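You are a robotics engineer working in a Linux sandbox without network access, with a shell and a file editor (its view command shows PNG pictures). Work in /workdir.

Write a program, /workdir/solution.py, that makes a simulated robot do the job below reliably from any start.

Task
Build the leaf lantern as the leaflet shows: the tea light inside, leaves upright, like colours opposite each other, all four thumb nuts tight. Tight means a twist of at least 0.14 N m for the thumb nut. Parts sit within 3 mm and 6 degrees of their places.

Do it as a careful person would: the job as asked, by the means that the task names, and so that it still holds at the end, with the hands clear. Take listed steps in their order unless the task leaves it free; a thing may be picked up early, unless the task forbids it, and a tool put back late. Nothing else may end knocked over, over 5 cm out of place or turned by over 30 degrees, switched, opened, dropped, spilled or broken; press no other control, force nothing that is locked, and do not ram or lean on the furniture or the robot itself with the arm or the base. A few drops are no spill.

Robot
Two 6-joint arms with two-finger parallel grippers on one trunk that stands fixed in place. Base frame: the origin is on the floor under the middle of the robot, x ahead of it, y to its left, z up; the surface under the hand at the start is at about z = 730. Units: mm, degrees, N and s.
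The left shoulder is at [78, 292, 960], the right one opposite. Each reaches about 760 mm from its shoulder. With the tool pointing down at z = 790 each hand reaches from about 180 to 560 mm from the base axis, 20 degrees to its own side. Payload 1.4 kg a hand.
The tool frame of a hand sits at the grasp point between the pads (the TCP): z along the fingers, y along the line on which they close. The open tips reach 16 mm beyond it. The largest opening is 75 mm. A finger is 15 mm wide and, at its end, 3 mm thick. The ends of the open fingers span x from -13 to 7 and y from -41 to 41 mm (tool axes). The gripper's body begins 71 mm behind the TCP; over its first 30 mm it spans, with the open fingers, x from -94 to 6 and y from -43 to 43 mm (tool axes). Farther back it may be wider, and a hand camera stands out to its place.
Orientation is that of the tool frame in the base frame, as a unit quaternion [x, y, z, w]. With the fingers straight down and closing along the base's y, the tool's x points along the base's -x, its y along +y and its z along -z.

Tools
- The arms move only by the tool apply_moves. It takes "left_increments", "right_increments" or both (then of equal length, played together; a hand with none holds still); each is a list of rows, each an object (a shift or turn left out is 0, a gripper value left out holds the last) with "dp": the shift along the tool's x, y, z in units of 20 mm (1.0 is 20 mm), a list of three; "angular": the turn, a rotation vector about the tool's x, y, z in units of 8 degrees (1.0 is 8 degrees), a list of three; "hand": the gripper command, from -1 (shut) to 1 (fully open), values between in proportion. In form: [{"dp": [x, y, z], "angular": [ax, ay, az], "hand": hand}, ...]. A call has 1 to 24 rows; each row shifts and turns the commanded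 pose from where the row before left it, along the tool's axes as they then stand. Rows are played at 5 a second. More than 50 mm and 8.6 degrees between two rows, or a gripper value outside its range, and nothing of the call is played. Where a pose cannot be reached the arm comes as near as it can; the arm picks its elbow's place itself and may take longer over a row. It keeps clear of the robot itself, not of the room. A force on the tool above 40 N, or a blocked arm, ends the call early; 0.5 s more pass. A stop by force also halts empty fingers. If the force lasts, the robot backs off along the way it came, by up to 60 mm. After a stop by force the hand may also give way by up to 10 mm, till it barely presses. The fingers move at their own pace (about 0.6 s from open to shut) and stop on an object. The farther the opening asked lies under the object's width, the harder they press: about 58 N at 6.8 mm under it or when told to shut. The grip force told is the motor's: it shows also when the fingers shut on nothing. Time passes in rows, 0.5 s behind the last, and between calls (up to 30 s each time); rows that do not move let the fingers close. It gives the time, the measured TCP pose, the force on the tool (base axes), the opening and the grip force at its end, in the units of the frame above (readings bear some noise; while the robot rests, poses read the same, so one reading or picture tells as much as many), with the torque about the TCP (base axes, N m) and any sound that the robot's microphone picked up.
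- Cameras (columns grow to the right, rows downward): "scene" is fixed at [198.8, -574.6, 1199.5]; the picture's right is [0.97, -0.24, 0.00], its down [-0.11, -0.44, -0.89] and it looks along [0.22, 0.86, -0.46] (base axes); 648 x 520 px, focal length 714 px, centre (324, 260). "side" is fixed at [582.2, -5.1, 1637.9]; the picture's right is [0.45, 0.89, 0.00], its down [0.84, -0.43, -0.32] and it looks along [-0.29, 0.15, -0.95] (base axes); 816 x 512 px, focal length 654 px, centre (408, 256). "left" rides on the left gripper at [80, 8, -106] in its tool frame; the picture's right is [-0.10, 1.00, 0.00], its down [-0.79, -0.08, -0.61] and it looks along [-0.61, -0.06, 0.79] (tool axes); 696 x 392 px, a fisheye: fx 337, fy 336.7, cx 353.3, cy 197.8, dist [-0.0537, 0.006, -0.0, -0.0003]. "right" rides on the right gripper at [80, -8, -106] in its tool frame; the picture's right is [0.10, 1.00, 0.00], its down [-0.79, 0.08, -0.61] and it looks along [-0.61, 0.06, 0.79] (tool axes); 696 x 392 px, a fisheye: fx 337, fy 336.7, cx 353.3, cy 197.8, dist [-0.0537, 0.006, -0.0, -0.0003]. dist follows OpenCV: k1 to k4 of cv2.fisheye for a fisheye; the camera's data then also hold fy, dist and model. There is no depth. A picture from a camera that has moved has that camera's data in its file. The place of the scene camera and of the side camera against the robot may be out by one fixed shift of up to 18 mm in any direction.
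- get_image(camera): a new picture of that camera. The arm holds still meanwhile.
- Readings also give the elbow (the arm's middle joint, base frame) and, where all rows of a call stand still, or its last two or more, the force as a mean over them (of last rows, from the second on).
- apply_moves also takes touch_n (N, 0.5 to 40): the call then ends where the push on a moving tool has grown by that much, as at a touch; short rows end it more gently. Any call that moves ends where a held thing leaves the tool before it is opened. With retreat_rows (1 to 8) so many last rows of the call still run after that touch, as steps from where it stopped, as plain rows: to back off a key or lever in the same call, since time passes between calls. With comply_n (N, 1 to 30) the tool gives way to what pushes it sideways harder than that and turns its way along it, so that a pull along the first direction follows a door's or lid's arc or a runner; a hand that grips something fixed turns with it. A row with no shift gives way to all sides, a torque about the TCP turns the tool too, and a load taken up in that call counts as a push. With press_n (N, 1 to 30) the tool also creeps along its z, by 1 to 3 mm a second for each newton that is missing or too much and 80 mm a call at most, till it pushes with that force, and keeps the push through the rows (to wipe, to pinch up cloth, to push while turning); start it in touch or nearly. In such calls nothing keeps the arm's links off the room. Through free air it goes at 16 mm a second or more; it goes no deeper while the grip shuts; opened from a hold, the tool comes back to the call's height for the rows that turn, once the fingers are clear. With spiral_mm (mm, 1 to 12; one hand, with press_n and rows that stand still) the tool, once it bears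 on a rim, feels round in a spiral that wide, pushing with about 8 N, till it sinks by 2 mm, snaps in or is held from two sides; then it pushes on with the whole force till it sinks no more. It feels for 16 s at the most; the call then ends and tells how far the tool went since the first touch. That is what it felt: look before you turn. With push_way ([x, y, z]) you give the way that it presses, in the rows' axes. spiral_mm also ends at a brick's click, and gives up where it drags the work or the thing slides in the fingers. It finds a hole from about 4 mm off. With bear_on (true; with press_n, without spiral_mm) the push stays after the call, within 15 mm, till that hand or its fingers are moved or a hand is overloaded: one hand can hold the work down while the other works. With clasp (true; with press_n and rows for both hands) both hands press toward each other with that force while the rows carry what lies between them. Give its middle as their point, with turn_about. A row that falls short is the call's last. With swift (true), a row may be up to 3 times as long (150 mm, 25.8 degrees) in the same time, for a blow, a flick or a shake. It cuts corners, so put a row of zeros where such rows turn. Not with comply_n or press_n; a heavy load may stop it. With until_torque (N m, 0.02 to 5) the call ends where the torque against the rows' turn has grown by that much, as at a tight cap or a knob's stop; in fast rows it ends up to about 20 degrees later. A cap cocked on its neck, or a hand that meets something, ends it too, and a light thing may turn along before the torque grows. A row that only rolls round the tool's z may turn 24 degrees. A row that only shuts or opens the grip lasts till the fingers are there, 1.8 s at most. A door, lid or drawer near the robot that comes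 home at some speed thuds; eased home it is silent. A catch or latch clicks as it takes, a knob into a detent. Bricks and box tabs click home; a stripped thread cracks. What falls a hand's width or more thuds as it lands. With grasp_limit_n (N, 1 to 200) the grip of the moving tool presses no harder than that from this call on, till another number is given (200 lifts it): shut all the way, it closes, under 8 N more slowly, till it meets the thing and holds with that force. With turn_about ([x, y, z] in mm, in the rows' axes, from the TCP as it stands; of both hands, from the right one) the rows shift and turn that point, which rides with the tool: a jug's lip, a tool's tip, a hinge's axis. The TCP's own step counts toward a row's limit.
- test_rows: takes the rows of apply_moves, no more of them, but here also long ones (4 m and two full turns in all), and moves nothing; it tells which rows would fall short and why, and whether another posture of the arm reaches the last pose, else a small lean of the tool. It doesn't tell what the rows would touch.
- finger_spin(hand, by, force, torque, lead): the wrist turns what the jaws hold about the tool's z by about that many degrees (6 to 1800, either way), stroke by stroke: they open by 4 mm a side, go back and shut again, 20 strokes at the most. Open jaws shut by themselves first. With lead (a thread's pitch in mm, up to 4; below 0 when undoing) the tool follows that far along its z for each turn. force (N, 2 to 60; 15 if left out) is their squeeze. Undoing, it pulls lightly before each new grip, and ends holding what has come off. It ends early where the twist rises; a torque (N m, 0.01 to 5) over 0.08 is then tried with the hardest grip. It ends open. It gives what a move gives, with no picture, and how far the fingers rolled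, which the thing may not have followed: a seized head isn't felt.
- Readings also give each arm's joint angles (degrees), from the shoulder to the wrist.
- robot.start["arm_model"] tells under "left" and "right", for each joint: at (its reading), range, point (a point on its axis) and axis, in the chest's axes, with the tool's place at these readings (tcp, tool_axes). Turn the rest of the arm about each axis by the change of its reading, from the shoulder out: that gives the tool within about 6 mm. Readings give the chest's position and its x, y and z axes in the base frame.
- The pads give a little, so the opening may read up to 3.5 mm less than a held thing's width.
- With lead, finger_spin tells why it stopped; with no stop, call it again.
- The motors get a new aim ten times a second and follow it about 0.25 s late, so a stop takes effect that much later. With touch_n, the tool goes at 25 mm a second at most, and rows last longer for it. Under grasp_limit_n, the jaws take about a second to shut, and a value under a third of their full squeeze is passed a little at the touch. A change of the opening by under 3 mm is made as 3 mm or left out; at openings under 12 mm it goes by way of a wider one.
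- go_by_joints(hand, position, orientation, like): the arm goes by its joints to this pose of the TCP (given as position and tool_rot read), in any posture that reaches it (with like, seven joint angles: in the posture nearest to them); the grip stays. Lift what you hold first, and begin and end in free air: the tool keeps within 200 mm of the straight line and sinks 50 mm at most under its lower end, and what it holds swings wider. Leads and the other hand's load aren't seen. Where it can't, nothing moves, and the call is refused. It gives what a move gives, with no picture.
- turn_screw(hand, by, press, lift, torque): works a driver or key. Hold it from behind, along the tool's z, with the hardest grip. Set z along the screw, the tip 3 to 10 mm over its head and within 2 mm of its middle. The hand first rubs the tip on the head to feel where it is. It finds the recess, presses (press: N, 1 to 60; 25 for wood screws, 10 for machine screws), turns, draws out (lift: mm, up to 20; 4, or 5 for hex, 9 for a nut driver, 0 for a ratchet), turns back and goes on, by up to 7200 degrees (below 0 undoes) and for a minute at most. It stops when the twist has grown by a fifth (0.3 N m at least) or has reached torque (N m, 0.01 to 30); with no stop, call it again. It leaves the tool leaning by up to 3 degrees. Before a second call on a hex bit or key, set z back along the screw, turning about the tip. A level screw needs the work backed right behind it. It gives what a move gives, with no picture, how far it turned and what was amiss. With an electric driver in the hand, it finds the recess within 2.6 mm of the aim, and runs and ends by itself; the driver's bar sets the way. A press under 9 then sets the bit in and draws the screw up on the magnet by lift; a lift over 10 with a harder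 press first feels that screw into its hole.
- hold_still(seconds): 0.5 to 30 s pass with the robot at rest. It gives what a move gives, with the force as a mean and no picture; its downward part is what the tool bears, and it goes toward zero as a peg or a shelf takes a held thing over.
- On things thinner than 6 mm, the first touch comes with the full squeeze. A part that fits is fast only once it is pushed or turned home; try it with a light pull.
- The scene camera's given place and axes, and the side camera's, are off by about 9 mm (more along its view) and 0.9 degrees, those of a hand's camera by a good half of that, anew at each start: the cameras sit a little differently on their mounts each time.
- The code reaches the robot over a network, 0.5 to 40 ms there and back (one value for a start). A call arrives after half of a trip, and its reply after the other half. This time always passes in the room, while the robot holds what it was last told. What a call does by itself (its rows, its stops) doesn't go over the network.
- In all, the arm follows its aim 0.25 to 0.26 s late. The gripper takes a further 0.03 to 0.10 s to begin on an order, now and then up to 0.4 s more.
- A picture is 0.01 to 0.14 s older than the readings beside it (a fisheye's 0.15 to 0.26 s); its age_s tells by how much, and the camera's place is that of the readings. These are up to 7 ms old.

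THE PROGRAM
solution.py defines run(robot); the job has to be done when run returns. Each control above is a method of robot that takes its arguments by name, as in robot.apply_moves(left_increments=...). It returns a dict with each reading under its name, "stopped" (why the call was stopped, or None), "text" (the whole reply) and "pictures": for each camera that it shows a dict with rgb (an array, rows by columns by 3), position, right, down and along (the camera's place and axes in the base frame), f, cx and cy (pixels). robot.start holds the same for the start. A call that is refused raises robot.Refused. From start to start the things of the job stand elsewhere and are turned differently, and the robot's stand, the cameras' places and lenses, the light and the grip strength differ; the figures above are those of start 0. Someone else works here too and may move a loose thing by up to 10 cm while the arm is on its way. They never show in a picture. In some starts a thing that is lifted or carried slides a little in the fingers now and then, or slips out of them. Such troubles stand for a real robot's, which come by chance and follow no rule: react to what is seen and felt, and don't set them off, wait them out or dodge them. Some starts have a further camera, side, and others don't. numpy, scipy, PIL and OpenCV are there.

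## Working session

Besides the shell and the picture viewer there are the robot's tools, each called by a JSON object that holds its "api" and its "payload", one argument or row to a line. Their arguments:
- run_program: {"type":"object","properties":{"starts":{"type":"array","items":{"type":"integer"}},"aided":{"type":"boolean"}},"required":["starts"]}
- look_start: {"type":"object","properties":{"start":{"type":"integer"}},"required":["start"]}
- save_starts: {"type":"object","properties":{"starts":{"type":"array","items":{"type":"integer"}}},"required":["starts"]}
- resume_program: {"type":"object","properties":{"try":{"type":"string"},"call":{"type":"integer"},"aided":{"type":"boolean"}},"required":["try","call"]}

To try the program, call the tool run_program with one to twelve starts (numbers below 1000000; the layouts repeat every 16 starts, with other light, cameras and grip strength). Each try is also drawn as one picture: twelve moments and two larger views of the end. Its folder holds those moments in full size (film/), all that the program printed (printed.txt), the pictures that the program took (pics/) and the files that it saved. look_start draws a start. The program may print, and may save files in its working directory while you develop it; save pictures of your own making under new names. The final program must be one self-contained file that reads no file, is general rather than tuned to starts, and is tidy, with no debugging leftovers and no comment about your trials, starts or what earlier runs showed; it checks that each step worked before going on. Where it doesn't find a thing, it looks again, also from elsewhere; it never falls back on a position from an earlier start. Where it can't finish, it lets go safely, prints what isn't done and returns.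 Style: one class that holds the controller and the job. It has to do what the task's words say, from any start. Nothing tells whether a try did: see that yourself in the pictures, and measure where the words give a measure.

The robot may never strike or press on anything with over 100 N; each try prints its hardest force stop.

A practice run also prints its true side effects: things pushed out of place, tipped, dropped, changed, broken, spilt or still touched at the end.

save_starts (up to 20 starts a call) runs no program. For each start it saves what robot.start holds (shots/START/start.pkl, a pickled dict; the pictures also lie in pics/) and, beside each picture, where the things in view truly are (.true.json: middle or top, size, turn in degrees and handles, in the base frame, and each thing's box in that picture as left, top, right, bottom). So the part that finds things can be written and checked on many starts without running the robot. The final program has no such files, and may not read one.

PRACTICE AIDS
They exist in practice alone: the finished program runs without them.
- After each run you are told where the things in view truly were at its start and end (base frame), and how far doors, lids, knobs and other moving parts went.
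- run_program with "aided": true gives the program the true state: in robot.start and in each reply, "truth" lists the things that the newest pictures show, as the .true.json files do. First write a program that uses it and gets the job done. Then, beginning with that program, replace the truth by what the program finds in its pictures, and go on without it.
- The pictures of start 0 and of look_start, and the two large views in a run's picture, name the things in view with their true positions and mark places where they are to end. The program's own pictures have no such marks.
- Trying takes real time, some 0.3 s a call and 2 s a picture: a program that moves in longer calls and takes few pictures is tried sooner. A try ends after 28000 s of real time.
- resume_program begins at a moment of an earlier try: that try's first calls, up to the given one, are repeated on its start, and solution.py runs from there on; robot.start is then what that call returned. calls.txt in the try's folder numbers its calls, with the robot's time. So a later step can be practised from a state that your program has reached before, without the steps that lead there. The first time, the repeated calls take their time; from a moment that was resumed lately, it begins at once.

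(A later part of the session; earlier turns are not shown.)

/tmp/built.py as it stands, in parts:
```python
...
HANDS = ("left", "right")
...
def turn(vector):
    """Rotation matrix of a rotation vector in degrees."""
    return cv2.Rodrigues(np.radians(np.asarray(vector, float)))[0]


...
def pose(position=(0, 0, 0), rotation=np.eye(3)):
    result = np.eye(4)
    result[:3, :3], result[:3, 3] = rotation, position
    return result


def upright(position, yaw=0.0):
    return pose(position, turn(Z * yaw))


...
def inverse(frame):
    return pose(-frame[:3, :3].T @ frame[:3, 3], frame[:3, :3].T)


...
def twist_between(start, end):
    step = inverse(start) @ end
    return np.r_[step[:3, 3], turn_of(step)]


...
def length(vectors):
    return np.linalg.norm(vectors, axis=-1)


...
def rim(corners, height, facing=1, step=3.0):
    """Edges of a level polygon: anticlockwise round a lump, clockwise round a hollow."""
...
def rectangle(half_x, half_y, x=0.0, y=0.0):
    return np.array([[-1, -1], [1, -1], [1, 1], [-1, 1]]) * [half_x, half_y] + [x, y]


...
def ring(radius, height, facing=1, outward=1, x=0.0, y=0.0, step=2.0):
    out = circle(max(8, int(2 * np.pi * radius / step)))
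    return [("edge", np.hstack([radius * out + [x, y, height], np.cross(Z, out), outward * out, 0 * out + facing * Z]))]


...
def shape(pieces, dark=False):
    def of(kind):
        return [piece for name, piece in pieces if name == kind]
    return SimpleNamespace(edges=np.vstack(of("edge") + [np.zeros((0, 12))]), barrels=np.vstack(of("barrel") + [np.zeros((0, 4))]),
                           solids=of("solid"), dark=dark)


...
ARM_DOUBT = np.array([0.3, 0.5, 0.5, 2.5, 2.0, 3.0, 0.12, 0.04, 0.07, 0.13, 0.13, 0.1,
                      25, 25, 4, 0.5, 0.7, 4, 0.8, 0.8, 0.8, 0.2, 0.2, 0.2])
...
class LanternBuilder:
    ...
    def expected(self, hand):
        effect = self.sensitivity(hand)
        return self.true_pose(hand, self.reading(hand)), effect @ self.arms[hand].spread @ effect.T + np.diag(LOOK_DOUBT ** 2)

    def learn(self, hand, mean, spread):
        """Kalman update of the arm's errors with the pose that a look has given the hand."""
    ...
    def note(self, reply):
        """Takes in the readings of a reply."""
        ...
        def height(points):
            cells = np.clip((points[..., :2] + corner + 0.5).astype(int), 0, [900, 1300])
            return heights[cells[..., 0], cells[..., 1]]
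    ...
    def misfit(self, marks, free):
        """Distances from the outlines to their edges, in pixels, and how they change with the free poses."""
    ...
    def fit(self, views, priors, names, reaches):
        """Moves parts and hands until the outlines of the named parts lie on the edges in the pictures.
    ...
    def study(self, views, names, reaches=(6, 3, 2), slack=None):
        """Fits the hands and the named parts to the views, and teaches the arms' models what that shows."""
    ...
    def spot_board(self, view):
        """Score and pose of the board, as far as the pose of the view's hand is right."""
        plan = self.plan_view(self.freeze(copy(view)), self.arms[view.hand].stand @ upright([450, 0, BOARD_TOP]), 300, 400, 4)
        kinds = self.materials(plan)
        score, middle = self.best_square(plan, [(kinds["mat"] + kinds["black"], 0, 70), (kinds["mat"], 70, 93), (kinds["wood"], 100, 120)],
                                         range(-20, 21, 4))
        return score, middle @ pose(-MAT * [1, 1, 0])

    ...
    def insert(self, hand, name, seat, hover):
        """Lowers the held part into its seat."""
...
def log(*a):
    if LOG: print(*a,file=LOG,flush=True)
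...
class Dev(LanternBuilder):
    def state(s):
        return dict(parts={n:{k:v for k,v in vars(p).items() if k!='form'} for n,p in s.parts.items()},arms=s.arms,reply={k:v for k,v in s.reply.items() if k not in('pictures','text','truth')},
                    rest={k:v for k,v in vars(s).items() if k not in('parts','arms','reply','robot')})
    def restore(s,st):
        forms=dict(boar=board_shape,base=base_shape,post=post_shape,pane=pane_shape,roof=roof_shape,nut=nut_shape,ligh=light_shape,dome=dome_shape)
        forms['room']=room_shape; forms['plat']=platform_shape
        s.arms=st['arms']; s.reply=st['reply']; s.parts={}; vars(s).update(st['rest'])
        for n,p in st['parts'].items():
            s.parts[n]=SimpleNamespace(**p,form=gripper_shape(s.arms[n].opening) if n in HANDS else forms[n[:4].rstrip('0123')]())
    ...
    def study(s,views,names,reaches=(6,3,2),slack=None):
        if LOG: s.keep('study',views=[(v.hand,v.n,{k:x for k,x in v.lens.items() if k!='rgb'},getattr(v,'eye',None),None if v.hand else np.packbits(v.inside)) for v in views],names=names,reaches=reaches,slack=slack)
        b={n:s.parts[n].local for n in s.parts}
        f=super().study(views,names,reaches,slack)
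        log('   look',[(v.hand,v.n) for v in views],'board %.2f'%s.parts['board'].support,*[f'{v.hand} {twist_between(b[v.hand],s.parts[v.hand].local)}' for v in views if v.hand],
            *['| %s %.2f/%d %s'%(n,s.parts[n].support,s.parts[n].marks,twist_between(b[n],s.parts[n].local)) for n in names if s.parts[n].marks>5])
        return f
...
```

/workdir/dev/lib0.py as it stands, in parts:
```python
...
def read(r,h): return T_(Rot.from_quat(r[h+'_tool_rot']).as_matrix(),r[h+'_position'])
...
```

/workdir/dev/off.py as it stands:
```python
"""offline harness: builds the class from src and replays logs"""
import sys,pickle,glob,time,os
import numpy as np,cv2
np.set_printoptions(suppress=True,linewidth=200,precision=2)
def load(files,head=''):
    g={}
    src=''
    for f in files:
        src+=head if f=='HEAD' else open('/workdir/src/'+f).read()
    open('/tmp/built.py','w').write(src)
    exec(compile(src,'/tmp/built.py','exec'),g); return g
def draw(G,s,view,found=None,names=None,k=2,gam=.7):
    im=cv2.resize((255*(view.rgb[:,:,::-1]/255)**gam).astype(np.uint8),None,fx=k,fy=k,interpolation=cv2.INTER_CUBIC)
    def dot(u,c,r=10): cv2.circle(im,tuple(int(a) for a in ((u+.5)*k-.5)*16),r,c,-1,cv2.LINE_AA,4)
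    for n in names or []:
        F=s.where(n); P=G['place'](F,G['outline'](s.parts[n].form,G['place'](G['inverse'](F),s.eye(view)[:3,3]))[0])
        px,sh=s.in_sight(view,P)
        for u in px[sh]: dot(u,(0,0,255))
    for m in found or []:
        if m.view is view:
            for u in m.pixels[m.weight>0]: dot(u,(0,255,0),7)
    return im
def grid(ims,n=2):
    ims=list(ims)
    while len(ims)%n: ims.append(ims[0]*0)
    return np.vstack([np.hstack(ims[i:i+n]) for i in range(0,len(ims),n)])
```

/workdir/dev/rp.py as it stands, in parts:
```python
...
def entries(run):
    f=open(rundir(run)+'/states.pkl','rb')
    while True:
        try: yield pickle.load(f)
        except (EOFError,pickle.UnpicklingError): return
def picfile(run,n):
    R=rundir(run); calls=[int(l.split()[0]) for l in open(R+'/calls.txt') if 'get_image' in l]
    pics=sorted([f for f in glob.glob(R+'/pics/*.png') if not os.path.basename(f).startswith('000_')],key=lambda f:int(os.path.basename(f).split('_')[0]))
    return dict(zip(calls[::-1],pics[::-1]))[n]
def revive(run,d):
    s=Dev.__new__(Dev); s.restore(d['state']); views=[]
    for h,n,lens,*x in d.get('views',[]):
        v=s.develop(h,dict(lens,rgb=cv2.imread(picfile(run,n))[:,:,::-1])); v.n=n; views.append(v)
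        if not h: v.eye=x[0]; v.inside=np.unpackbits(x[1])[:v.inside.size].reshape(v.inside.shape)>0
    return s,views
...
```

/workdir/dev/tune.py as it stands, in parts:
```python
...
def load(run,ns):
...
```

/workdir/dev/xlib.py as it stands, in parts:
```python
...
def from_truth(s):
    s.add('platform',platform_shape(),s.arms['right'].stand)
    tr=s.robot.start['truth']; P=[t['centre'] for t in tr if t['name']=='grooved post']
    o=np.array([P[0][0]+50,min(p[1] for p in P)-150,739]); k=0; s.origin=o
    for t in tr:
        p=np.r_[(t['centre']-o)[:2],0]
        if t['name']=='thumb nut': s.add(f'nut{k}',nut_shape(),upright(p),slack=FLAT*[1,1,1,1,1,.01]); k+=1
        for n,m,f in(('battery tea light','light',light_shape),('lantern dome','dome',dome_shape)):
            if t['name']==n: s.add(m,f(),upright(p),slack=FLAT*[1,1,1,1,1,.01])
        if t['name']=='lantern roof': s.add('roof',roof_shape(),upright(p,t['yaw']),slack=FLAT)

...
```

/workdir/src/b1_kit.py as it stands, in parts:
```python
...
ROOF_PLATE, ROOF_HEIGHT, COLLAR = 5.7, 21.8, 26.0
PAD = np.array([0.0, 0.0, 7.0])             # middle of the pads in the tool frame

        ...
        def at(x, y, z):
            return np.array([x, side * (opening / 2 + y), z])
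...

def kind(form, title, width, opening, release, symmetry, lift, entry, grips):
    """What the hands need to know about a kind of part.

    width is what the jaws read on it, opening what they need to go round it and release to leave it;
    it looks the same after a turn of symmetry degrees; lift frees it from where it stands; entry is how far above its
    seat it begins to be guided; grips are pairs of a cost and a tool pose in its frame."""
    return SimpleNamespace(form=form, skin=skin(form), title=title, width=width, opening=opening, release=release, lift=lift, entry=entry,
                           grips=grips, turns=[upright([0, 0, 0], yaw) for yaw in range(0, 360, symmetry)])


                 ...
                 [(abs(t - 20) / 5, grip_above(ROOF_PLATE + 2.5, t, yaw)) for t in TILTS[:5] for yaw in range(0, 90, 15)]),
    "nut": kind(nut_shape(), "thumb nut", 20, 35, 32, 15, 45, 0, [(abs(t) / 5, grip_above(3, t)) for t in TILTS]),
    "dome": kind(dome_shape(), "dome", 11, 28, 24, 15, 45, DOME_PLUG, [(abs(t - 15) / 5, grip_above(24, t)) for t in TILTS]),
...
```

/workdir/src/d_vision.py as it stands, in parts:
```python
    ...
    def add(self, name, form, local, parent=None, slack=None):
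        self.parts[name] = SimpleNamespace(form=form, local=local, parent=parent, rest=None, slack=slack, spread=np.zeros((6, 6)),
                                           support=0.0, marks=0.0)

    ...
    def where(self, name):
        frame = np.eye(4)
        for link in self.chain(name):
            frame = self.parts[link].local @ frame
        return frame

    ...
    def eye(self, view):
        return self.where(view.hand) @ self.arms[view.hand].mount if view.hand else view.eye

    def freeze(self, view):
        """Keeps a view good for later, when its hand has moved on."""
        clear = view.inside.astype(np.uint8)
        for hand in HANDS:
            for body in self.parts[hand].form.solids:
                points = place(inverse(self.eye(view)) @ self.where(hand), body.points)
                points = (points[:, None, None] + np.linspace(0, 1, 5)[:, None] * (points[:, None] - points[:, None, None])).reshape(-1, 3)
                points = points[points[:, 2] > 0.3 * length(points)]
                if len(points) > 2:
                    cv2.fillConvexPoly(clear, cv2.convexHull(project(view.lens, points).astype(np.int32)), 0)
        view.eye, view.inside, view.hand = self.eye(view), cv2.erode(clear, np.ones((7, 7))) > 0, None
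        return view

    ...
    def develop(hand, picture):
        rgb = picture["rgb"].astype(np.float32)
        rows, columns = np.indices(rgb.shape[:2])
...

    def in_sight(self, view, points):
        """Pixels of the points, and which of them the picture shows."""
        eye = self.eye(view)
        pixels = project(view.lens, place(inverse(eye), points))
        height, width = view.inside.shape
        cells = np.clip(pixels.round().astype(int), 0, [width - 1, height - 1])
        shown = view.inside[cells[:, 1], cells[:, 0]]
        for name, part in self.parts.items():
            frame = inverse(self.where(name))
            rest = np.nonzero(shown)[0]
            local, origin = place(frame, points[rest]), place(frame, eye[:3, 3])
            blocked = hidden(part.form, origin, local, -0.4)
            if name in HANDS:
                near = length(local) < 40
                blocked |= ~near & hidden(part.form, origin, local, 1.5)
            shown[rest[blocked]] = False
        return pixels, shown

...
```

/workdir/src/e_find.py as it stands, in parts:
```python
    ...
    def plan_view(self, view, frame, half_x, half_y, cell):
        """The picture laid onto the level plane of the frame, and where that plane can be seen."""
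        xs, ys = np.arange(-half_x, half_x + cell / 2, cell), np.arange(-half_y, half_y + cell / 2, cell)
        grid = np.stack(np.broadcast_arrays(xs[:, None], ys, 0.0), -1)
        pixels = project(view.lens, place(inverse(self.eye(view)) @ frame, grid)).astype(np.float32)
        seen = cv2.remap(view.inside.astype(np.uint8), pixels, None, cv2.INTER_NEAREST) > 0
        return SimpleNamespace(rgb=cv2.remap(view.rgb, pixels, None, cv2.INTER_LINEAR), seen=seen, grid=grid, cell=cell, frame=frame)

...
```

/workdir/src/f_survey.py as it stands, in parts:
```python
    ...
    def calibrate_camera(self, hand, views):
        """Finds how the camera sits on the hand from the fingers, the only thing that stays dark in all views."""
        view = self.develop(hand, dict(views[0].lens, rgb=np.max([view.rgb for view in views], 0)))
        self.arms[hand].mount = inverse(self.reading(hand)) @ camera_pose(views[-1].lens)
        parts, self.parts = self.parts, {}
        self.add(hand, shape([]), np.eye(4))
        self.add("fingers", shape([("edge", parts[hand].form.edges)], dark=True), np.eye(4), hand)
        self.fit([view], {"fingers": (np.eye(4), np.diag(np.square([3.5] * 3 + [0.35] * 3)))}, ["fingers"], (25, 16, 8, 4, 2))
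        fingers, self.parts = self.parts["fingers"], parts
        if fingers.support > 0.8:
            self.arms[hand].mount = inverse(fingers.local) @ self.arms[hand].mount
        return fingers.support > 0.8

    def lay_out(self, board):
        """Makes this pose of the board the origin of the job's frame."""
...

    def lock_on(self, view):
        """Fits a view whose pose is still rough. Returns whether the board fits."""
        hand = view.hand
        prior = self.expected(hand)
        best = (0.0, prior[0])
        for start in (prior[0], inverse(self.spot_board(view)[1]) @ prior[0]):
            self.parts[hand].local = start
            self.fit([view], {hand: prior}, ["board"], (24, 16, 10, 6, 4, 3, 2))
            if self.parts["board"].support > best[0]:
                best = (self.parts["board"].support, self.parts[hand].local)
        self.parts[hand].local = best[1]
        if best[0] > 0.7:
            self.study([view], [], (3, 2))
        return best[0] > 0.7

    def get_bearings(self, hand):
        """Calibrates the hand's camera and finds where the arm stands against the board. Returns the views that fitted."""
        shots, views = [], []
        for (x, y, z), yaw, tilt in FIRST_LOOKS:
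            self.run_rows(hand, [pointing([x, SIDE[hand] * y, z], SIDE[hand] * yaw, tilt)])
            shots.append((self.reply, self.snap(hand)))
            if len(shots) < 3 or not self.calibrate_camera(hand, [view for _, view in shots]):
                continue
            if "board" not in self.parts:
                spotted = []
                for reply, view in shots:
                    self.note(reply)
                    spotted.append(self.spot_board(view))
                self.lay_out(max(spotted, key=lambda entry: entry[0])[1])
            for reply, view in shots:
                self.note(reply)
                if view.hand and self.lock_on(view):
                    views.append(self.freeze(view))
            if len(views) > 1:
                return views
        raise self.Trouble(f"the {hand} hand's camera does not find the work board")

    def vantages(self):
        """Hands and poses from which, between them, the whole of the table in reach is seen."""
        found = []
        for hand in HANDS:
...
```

View /workdir/v/a.png

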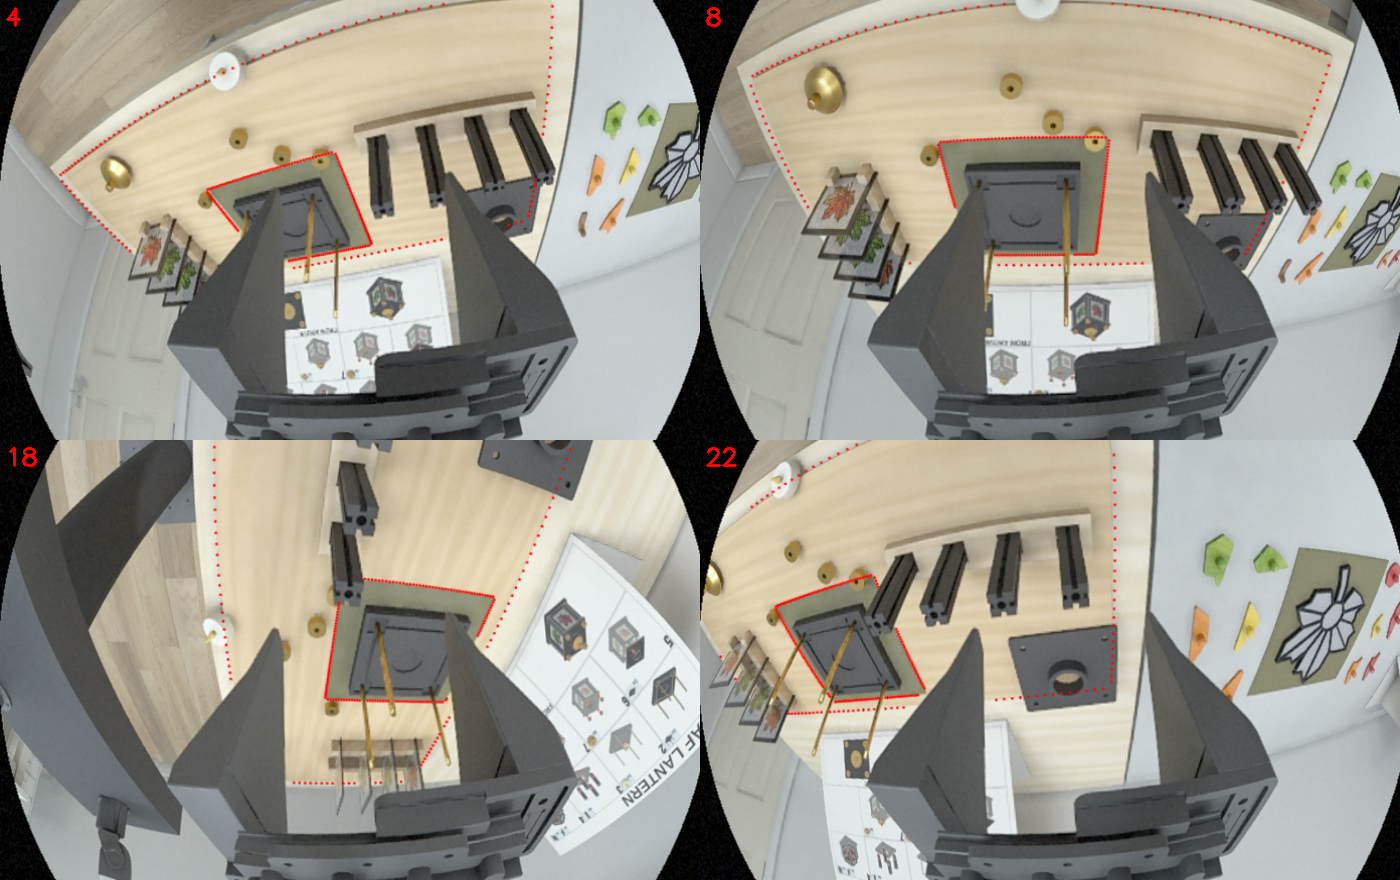

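```bash
cd /workdir/dev; cat > /tmp/t.py <<'E'
import sys; sys.path.insert(0,'/workdir/dev')
from rp import *
for run in ('019_start108','019_start98','019_start96'):
  for d in entries(run):
    if d['tag']!='study': continue
    s,V=revive(run,d); v=V[0]; h=v.hand
    if v.n>(26 if run[-3:]=='108' else 8): continue
    m,sp=s.expected(h); s.study(V,[],d['reaches']); a=s.parts['board'].support; p0=s.parts[h].local
    names=['board','base']+[f'post{k}' for k in range(4)]
    pr={h:(p0,np.diag(np.square([10]*3+[3]*3)))}
    f=s.fit(V,pr,names,(8,5,3,2,2)); e=np.concatenate([s.misfit(k,pr)[0][k.weight>.5] for k in f])
    print(run,h,v.n,'%.2f -> %.2f'%(a,s.parts['board'].support),'%.2f'%s.parts['base'].support,'med %.2f'%np.median(abs(e)),twist_between(m,s.parts[h].local),np.sqrt(np.diag(sp)))
  print({k:v.lens[k] for k in('f','fy','cx','cy','dist')})
E
python /tmp/t.py
```

```text
019_start108 left 4 0.78 -> 0.93 0.82 med 0.21 [18.61  3.28 -7.48  0.95 -4.42  0.22] [28.13 29.62  7.89  2.31  2.63  4.95]
019_start108 left 8 0.72 -> 0.93 0.96 med 0.18 [ 3.15  8.44 -0.1   1.04  0.49  0.17] [4.22 1.52 1.71 0.24 0.27 0.23]
019_start108 left 10 0.91 -> 1.00 0.95 med 0.11 [ 4.5  -1.41  1.54  0.58 -0.85  0.2 ] [2.06 1.68 1.28 0.26 0.33 0.21]
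019_start108 left 12 0.92 -> 0.97 0.97 med 0.11 [ 1.01 -3.23  1.48 -0.03 -1.02  0.3 ] [1.02 1.03 0.87 0.17 0.2  0.19]
019_start108 left 14 0.80 -> 0.83 0.94 med 0.23 [ 2.06 -1.25  4.74 -0.5  -1.21  0.18] [1.32 1.2  1.13 0.26 0.3  0.19]
019_start108 left 16 0.70 -> 0.58 0.79 med 0.24 [ 7.48 -1.55  1.95 -0.1  -0.43  0.12] [1.31 0.81 1.05 0.21 0.22 0.17]
019_start108 left 18 0.85 -> 0.94 0.93 med 0.23 [ 5.22  0.28 -0.11 -0.02 -0.49  0.2 ] [1.03 0.77 0.69 0.16 0.15 0.18]
019_start108 left 20 0.79 -> 0.91 0.97 med 0.14 [ 0.64  6.52  0.23  0.89 -0.07 -0.06] [0.76 1.1  0.47 0.16 0.14 0.18]
019_start108 left 22 0.42 -> 0.87 0.95 med 0.18 [ 1.4   6.73  1.    0.88 -0.13  0.08] [0.71 1.03 0.58 0.14 0.13 0.17]
019_start108 left 24 0.38 -> 0.82 0.86 med 0.21 [ 0.91  7.21  1.67  0.91 -0.74 -0.01] [0.86 0.94 0.75 0.16 0.17 0.18]
019_start108 left 26 0.75 -> 0.93 0.94 med 0.10 [-4.03  5.2  -1.74  0.99  0.62  0.34] [1.07 0.97 0.67 0.21 0.17 0.18]
{'f': 337.0, 'fy': 336.7, 'cx': 353.3, 'cy': 197.8, 'dist': array([-0.05,  0.01, -0.  , -0.  ])}
019_start98 left 4 0.95 -> 0.97 0.98 med 0.16 [ 13.41 -22.93  -3.03  -2.56  -0.5   -2.87] [29.05 28.47  7.92  2.3   2.64  4.95]
019_start98 left 6 0.89 -> 0.91 0.93 med 0.19 [ 0.97  1.13  0.05 -0.4  -0.15 -0.68] [2.31 2.17 1.03 0.36 0.21 0.25]
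019_start98 left 8 0.95 -> 0.94 0.96 med 0.17 [-0.37  1.17  2.12 -0.31 -0.41 -0.12] [1.46 1.11 1.48 0.21 0.23 0.22]
{'f': 337.0, 'fy': 336.7, 'cx': 353.3, 'cy': 197.8, 'dist': array([-0.05,  0.01, -0.  , -0.  ])}
019_start96 left 4 0.94 -> 0.94 0.95 med 0.20 [-4.48  1.45  1.8   0.76 -0.18  0.99] [26.81 26.32  7.36  2.3   2.64  4.95]
019_start96 left 6 0.95 -> 0.93 0.95 med 0.15 [ 2.45 -1.55  0.04  0.27  0.04 -0.12] [1.42 2.52 0.57 0.4  0.26 0.25]
019_start96 left 8 0.94 -> 0.96 0.93 med 0.18 [ 1.61  0.18  1.26 -0.45 -0.35 -0.14] [1.46 1.13 1.44 0.24 0.25 0.21]
{'f': 337.0, 'fy': 336.7, 'cx': 353.3, 'cy': 197.8, 'dist': array([-0.05,  0.01, -0.  , -0.  ])}
```

```bash
cd /workdir; python - <<'E'
p='/workdir/src/f_survey.py'; t=open(p).read()
a=t.index("    def lock_on("); 
t=t[:a]+'''    def lock_on(self, view):
        """Fits a view whose pose is still rough. Returns whether the board fits."""
        hand, landmarks = view.hand, ["board", "base", *(f"post{k}" for k in range(4))]
        prior = self.expected(hand)
        best = (0.0, prior[0])
        for start in (prior[0], inverse(self.spot_board(view)[1]) @ prior[0]):
            for reaches in ((24, 16, 10, 6), ()):
                self.parts[hand].local = start
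                if reaches:
                    self.fit([view], {hand: prior}, ["board"], reaches)
                self.fit([view], {hand: prior}, landmarks, (12, 8, 5, 3, 2))
                agreement = sum(self.parts[name].support * self.parts[name].marks for name in landmarks)
                if agreement > best[0] and self.parts["board"].support > 0.7:
                    best = (agreement, self.parts[hand].local)
        self.parts[hand].local = best[1]
        if best[0] > 60:
            self.fit([view], {hand: prior}, landmarks, (2,))
            self.learn(hand, *prior)
        return best[0] > 60

    def get_bearings(self, hand, shots):
        """Finds where the arm stands against the board from pairs of a reply and a view. Returns the views that fit."""
        now, views = self.reply, []
        if not self.calibrate_camera(hand, [view for _, view in shots]):
            return views
        if "board" not in self.parts:
            spotted = []
            for reply, view in shots:
                self.note(reply)
                spotted.append(self.spot_board(view))
            self.lay_out(max(spotted, key=lambda entry: entry[0])[1])
        for last in (False, True):
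            self.arms[hand].spread = np.diag(ARM_DOUBT ** 2) / (9 if last else 1)
            for reply, view in shots:
                self.note(reply)
                if self.lock_on(view) and last:
                    views.append(self.freeze(copy(view)))
        self.note(now)
        return views
'''
open(p,'w').write(t)
p='/workdir/src/f_survey.py'; t=open(p).read()
t=t.replace("        parts, self.parts = self.parts, {}\n","        parts, self.parts = self.parts, {}\n")
open(p,'w').write(t)
E
cat > dev/sv.py <<'E'
"""offline survey replay"""
from rp import *
import json
def shots_of(run):
    out={h:[] for h in HANDS}; seen=set()
    for d in entries(run):
        if d['tag']=='views': truth=d['truth']; continue
        for h,n,lens,*x in d.get('views',[]):
            if n not in seen:
                seen.add(n); v=Dev.develop(h,dict(lens,rgb=cv2.imread(picfile(run,n))[:,:,::-1])); v.n=n; out[h].append((d['state']['reply'],v))
    return out,truth
def bearings(run,pick=None):
    S,truth=shots_of(run); r0=S['left'][0][0]
    s=Dev(SimpleNamespace(start=r0,n=0)); V=[]
    for h in HANDS:
        sh=S[h] if pick is None else [x for x in S[h] if (x[1].n-(4 if h=='left' else 29))//2 in pick]
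        v=s.get_bearings(h,sh); V+=v
    P=[t['centre'] for t in truth if t['name']=='grooved post']; o=np.array([P[0][0]+50,min(p[1] for p in P)-150,739])
    return s,V,[(t['name'],np.array(t['centre'])-o,t['yaw'],t['tilt']) for t in truth]
if __name__=='__main__':
    for run in sys.argv[1:]:
        t=time.time(); s,V,T=bearings(run); out=[]
        for v in V:
            s.add('z',shape([]),np.eye(4)); s.fit([v],{'z':(np.eye(4),np.eye(6))},['board','base'],(2,)); out.append('%d:%.2f'%(v.n,s.parts['board'].support))
        print(run,'%.0fs'%(time.time()-t),*out)
        pickle.dump((s.state(),V,T),open(f'/tmp/{run}.pkl','wb'))
E
sed -i 's/np.ones((7, 7))) > 0, None/np.ones((7, 7))) > 0, None/' src/d_vision.py
cd dev; (python sv.py 019_start108 019_start96 019_start98 & python sv.py 019_start101 019_start105 019_start106; wait)
```

```text
019_start101 14s
019_start105 13s
019_start106 0s
019_start108 16s
019_start96 0s
019_start98 13s
```

```bash
cd /workdir; python - <<'E'
p='/workdir/src/f_survey.py'; t=open(p).read()
t=t.replace('''        now, views = self.reply, []
        if not self.calibrate_camera(hand, [view for _, view in shots]):
            return views
''','''        self.note(shots[-1][0])
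        if not self.calibrate_camera(hand, [view for _, view in shots]):
            return []
        views = []
''').replace("        self.note(now)\n","")
open(p,'w').write(t)
E
cd dev; (python sv.py 019_start108 019_start96 019_start98 & python sv.py 019_start101 019_start105 019_start106; wait)
```

```text
019_start108 27s 4:0.93 8:0.93 10:1.00 12:0.98 14:1.00 18:0.92 20:0.92 22:0.88 24:0.87 26:0.93 29:0.94 31:0.00 33:0.93 35:0.94 37:0.00 39:0.95 43:0.92 45:0.91 47:0.90 49:0.80 51:0.98
019_start96 23s 4:0.96 6:0.96 8:0.96 10:1.00 12:0.93 14:0.91 16:0.99 18:0.99 20:0.96 22:1.00 24:0.99 26:0.98 29:0.94 31:0.00 33:0.95 35:0.93 37:0.85 43:0.94 45:0.97 47:1.00 49:0.89
019_start98 27s 4:0.98 6:0.91 8:0.94 10:0.97 12:0.93 18:0.94 20:0.94 22:0.91 24:0.83 26:0.91 29:0.93 31:0.00 33:0.91 35:0.96 37:0.00 39:0.87 41:0.79 43:0.94 45:0.94 47:0.89 49:0.88 51:0.98
019_start101 28s 4:0.94 6:0.90 8:0.92 10:0.99 12:0.99 14:0.00 16:0.87 18:0.97 20:0.90 22:0.93 24:0.82 26:0.98 29:0.93 31:0.00 33:0.91 35:0.98 37:0.00 43:0.91 45:0.91 47:0.87 49:0.97 51:0.97
019_start105 26s 4:0.95 6:0.91 8:0.99 10:0.95 12:0.92 14:0.86 16:0.95 18:0.98 20:0.99 22:0.98 24:0.82 26:0.95 29:0.95 31:0.00 33:0.95 35:0.87 37:0.00 43:0.92 45:0.96 47:1.00 49:1.00 51:0.94
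019_start106 26s 4:0.95 6:0.98 8:0.96 10:0.99 12:1.00 14:1.00 16:0.95 18:0.94 20:0.93 22:0.97 24:0.95 26:1.00 29:0.90 31:0.00 33:0.95 35:1.00 37:0.00 43:0.96 45:0.95 47:1.00 49:0.90
```

```bash
cd /workdir; python - <<'E'
p='/workdir/src/d_vision.py'; t=open(p).read()
t=t.replace('''        for name, part in self.parts.items():
            frame = inverse(self.where(name))
            rest =''','''        for name, part in self.parts.items():
            if name in HANDS and not view.hand:
                continue
            frame = inverse(self.where(name))
            rest =''')
open(p,'w').write(t)
p='/workdir/src/e_find.py'; t=open(p).read()
t=t.replace("seen=seen, grid=grid, cell=cell, frame=frame)","seen=seen, pixels=pixels, grid=grid, cell=cell, frame=frame)")
t+='''
    def edge_map(self, views, frame, half_x, half_y):
        """Edges that the views agree on in the level plane of the frame, as complex numbers of twice their direction."""
        total, weights = 0j, 0.3
        for view in views:
            plan = self.plan_view(view, frame, half_x, half_y, CELL)
            detail = np.minimum(np.minimum(*(length(np.gradient(plan.pixels, axis=axis)) for axis in (0, 1))), 1.5)
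            along_x, along_y = np.gradient(cv2.GaussianBlur(np.log(plan.rgb + 15), (0, 0), 0.8), axis=(0, 1))
            slope = along_x + 1j * along_y
            weight = plan.seen * detail ** 2
            total = total + weight * (slope ** 2).sum(-1) / ((np.abs(slope) ** 2).sum(-1) + 0.05 ** 2)
            weights = weights + weight
        return total / weights, plan.grid

    def candidates(self, views, stance, centre, half_x, half_y):
        """Scores and poses, best first, at which a part might rest in this stance within that area."""
        edges, grid = self.edge_map(views, pose([*centre[:2], stance.height]), half_x + stance.radius, half_y + stance.radius)
        size = int(stance.radius / CELL) + 2
        scores = []
        for yaw in stance.yaws:
            points, tangents = (stance.edges[:, k:k + 3] @ turn(Z * yaw).T for k in (0, 3))
            stencil = np.zeros((2 * size + 1,) * 2, complex)
            np.add.at(stencil, tuple((points[:, :2] / CELL + size).round().astype(int).T), -(tangents @ [1, 1j, 0]) ** 2 / len(points))
            scores.append(sum(cv2.filter2D(np.float32(share(edges)), -1, share(stencil), borderType=cv2.BORDER_CONSTANT) for share in (np.real, np.imag)))
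        score, yaw = np.max(scores, 0), np.array(stance.yaws)[np.argmax(scores, 0)]
        peaks = np.argwhere((score == cv2.dilate(score, np.ones((9, 9)))) & (score > 0.2))
        found = [(score[i, j], upright(grid[i, j] + [*centre[:2], 0], yaw[i, j]) @ stance.frame) for i, j in peaks]
        return sorted(found, key=lambda entry: -entry[0])
'''
open(p,'w').write(t)
p='/workdir/src/b1_kit.py'; t=open(p).read()
t=t.replace('''def kind(form''','''def stance(top, height, symmetry, frame=np.eye(4)):
    """A way for a part to rest: its frame then, and the level outline that it shows at that height."""
    edges = shape(top).edges
    return SimpleNamespace(edges=edges, height=height, frame=frame, radius=length(edges[:, :2]).max(),
                           yaws=list(np.arange(0, symmetry, 2.5)) or [0.0])


def kind(form''')
t=t.replace("PAD = np.array","CELL = 1.5                                  # grid on which things are searched for\nPAD = np.array")
open(p,'w').write(t)
E
cat > /tmp/t.py <<'E'
import sys; sys.path.insert(0,'/workdir/dev')
from sv import *
ST={'thumb nut':stance(ring(10.8,0,step=1),14.1,0),'battery tea light':stance(ring(18.3,0,step=1),16,0),'lantern dome':stance(ring(29,0,step=1),11,0),
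 'lantern roof':stance(rim(rectangle(66,66),0,step=1.5),5.7,90),'lantern base':stance(rim(rectangle(66,66),0,step=1.5),16,90)}
for run in sys.argv[1:]:
    st,V,T=pickle.load(open(f'/tmp/{run}.pkl','rb')); s=Dev.__new__(Dev); s.restore(st); print(run)
    for nm,S in ST.items():
        t=time.time(); C=s.candidates(V,S,[0,0],200,385); tr=[x[1] for x in T if x[0]==nm] or [np.array([55,0,0])]
        print('  ',nm[-5:],'%.1fs'%(time.time()-t),*['%.2f%s'%(c,'(%.1f)'%min(length(p[:2]-F[:2,3]) for p in tr) if min(length(p[:2]-F[:2,3]) for p in tr)<12 else '@%d,%d'%tuple(F[:2,3])) for c,F in C[:len(tr)+4]])
    if '108' in run:
        E,g=s.edge_map(V,pose([0,0,14]),210,390); hsv=np.dstack([(np.angle(E)/2/np.pi*180+90),255+0*abs(E),255*abs(E)]).astype(np.uint8); cv2.imwrite('/workdir/v/a.png',cv2.resize(cv2.cvtColor(hsv,cv2.COLOR_HSV2BGR)[::-1,::-1],None,fx=2,fy=2))
E
cd dev;  (python /tmp/t.py 019_start108 019_start96 019_start98 >/tmp/o1 & python /tmp/t.py 019_start101 019_start105 019_start106 > /tmp/o2; wait); cat /tmp/o1 /tmp/o2
```

```text
Traceback (most recent call last):
  File "/tmp/t.py", line 6, in <module>
    st,V,T=pickle.load(open(f'/tmp/{run}.pkl','rb')); s=Dev.__new__(Dev); s.restore(st); print(run)
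                                                                          ~~~~~~~~~^^^^
  File "/tmp/built.py", line 1167, in restore
    s.parts[n]=SimpleNamespace(**p,form=gripper_shape(s.arms[n].opening) if n in HANDS else forms[n[:4].rstrip('0123')]())
                                                                                            ~~~~~^^^^^^^^^^^^^^^^^^^^^^
KeyError: 'z'
Traceback (most recent call last):
  File "/tmp/t.py", line 6, in <module>
    st,V,T=pickle.load(open(f'/tmp/{run}.pkl','rb')); s=Dev.__new__(Dev); s.restore(st); print(run)
                                                                          ~~~~~~~~~^^^^
  File "/tmp/built.py", line 1167, in restore
    s.parts[n]=SimpleNamespace(**p,form=gripper_shape(s.arms[n].opening) if n in HANDS else forms[n[:4].rstrip('0123')]())
                                                                                            ~~~~~^^^^^^^^^^^^^^^^^^^^^^
KeyError: 'z'
```

View /workdir/v/a.png

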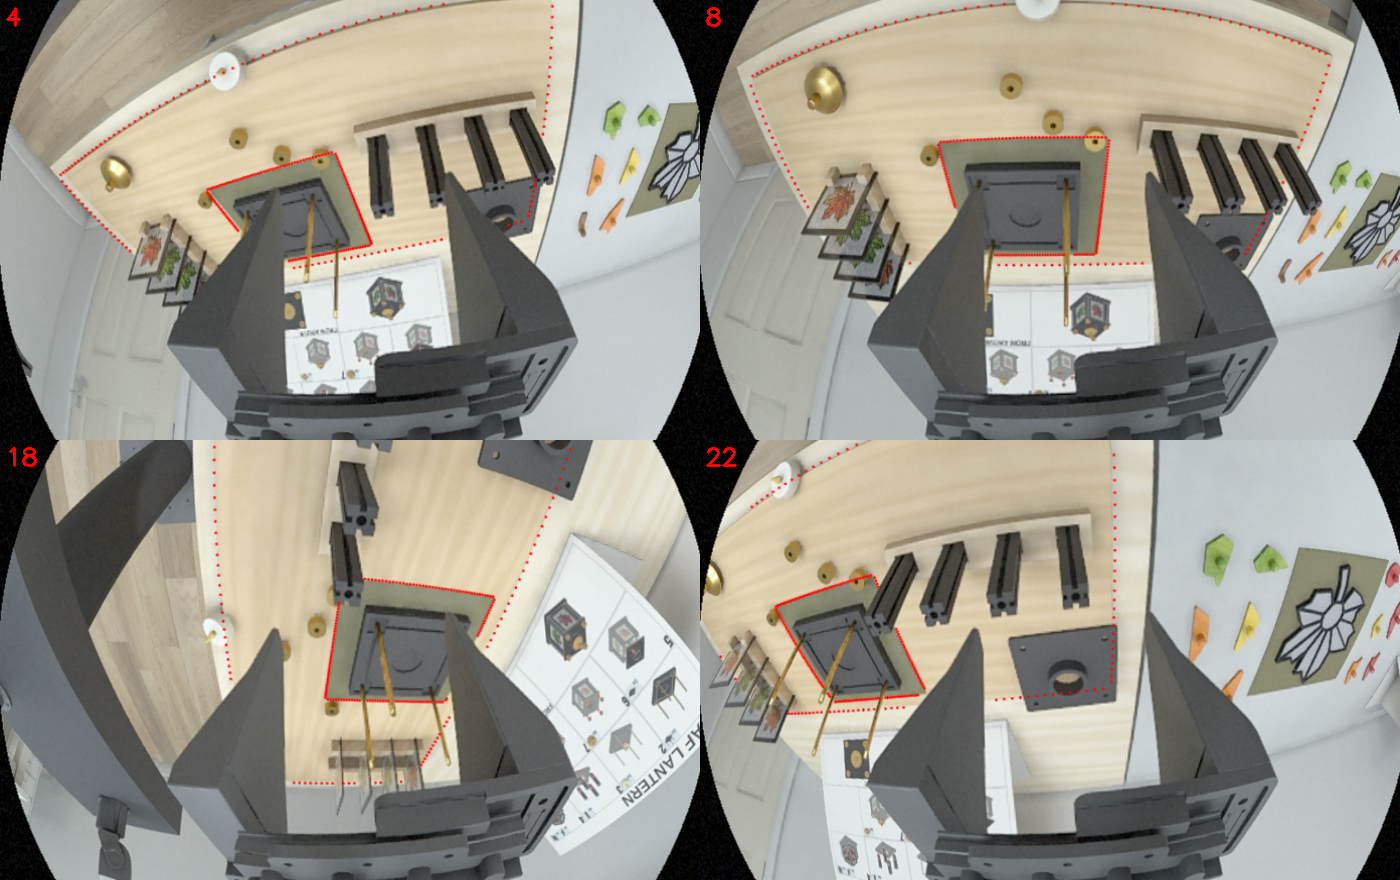

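```bash
cd /workdir/dev; sed -i "s/s=Dev.__new__(Dev); s.restore(st); print(run)/st['parts'].pop('z',0); s=Dev.__new__(Dev); s.restore(st); print(run)/" /tmp/t.py;  (python /tmp/t.py 019_start108 019_start96 019_start98 >/tmp/o1 & python /tmp/t.py 019_start101 019_start105 019_start106 > /tmp/o2; wait); cat /tmp/o1 /tmp/o2
```

```text
019_start108
   b nut 0.5s 0.72(0.9) 0.72(0.7) 0.71(0.8) 0.67(1.1) 0.40@-50,150 0.40@-191,27 0.40@-50,259 0.39@-50,205
   light 0.5s 0.59(0.4) 0.54@137,304 0.37@-144,-209 0.37@57,3 0.34@-132,-221
    dome 0.6s 0.86(1.5) 0.45@132,301 0.28@86,262 0.28@147,309 0.25@84,334
    roof 1.6s 0.78(1.1) 0.58@54,0 0.58@64,0 0.53@76,0 0.44@78,26
    base 1.7s 0.78(0.8) 0.65(11.3) 0.56@55,13 0.54@54,-12 0.53@67,0
019_start96
   b nut 0.5s 0.77(0.4) 0.75(1.1) 0.75(1.0) 0.74(0.9) 0.43@-50,-197 0.40@72,174 0.40@-50,150 0.34@-51,205
   light 0.5s 0.92(0.9) 0.61@74,181 0.40@57,3 0.36@-161,-14 0.30@-60,-89
    dome 0.6s 0.79(0.5) 0.55@72,178 0.27@-65,-195 0.25@15,172 0.24@-68,367
    roof 1.7s 0.86(0.7) 0.58@60,2 0.51@79,2 0.40@79,-27 0.38@79,28
    base 1.7s 0.79(0.8) 0.57@55,-13 0.57@73,0 0.54(11.7) 0.46@63,175
019_start98
   b nut 0.4s 0.83(0.8) 0.76(0.7) 0.75(1.0) 0.62(1.4) 0.49@110,277 0.45@-36,-188 0.39@-51,261 0.37@-50,150
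   light 0.5s 0.93(0.3) 0.62@119,283 0.41@27,-128 0.35@56,3 0.27@-51,-83
    dome 0.5s 0.79(1.1) 0.51@114,280 0.29@72,240 0.28@66,313 0.25@-46,277
    roof 1.6s 0.85(3.8) 0.60@52,0 0.57@61,0 0.51@78,0 0.43@-133,334
    base 1.6s 0.79(0.8) 0.60(11.3) 0.59@67,0 0.56@54,13 0.55@54,-12
019_start101
   b nut 0.5s 0.71(0.8) 0.61(1.5) 0.58(0.4) 0.49(0.3) 0.46@101,316 0.43@-162,-236 0.43@-50,315 0.42@-50,150
   light 0.5s 0.85(0.8) 0.59@111,321 0.46@-168,-95 0.35@57,3 0.33@-36,-91
    dome 0.6s 0.88(0.7) 0.51@105,318 0.29@-176,-243 0.27@99,261 0.26@-176,-226
    roof 1.6s 0.74(1.8) 0.59@63,0 0.59@54,0 0.53@76,0 0.43@76,-27
    base 1.7s 0.76(0.8) 0.62(11.3) 0.54@54,13 0.53@55,-12 0.52@67,0
019_start105
   b nut 0.5s 0.74(0.4) 0.71(0.3) 0.69(1.1) 0.63(0.8) 0.47@95,243 0.42@-50,150 0.40@63,-143 0.40@-50,259
   light 0.5s 0.86(0.4) 0.67@101,249 0.48@-108,-238 0.36@57,3 0.35@-62,-76
    dome 0.6s 0.90(0.7) 0.57@98,246 0.29@65,292 0.28@48,214 0.26@122,198
    roof 1.7s 0.88(2.2) 0.62@60,0 0.52@79,0 0.43@79,28 0.41@60,28
    base 1.7s 0.78(0.8) 0.61@69,0 0.58@55,-12 0.55@55,13 0.52@88,239
019_start106
   b nut 0.4s 0.81(0.4) 0.76(0.8) 0.76(0.4) 0.73(0.7) 0.45@98,243 0.40@-51,315 0.40@-183,31 0.40@-50,261
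   light 0.4s 0.64(0.7) 0.62@107,249 0.39@60,-335 0.36@57,1 0.32@-36,-5
    dome 0.5s 0.69(1.6) 0.53@101,246 0.30@68,289 0.28@50,216 0.26@122,192
    roof 1.5s 0.85(2.3) 0.58@52,0 0.57@61,0 0.50@78,0 0.42@78,28
    base 1.5s 0.80(0.8) 0.62(11.3) 0.58@54,-13 0.58@67,0 0.55(11.7)
```

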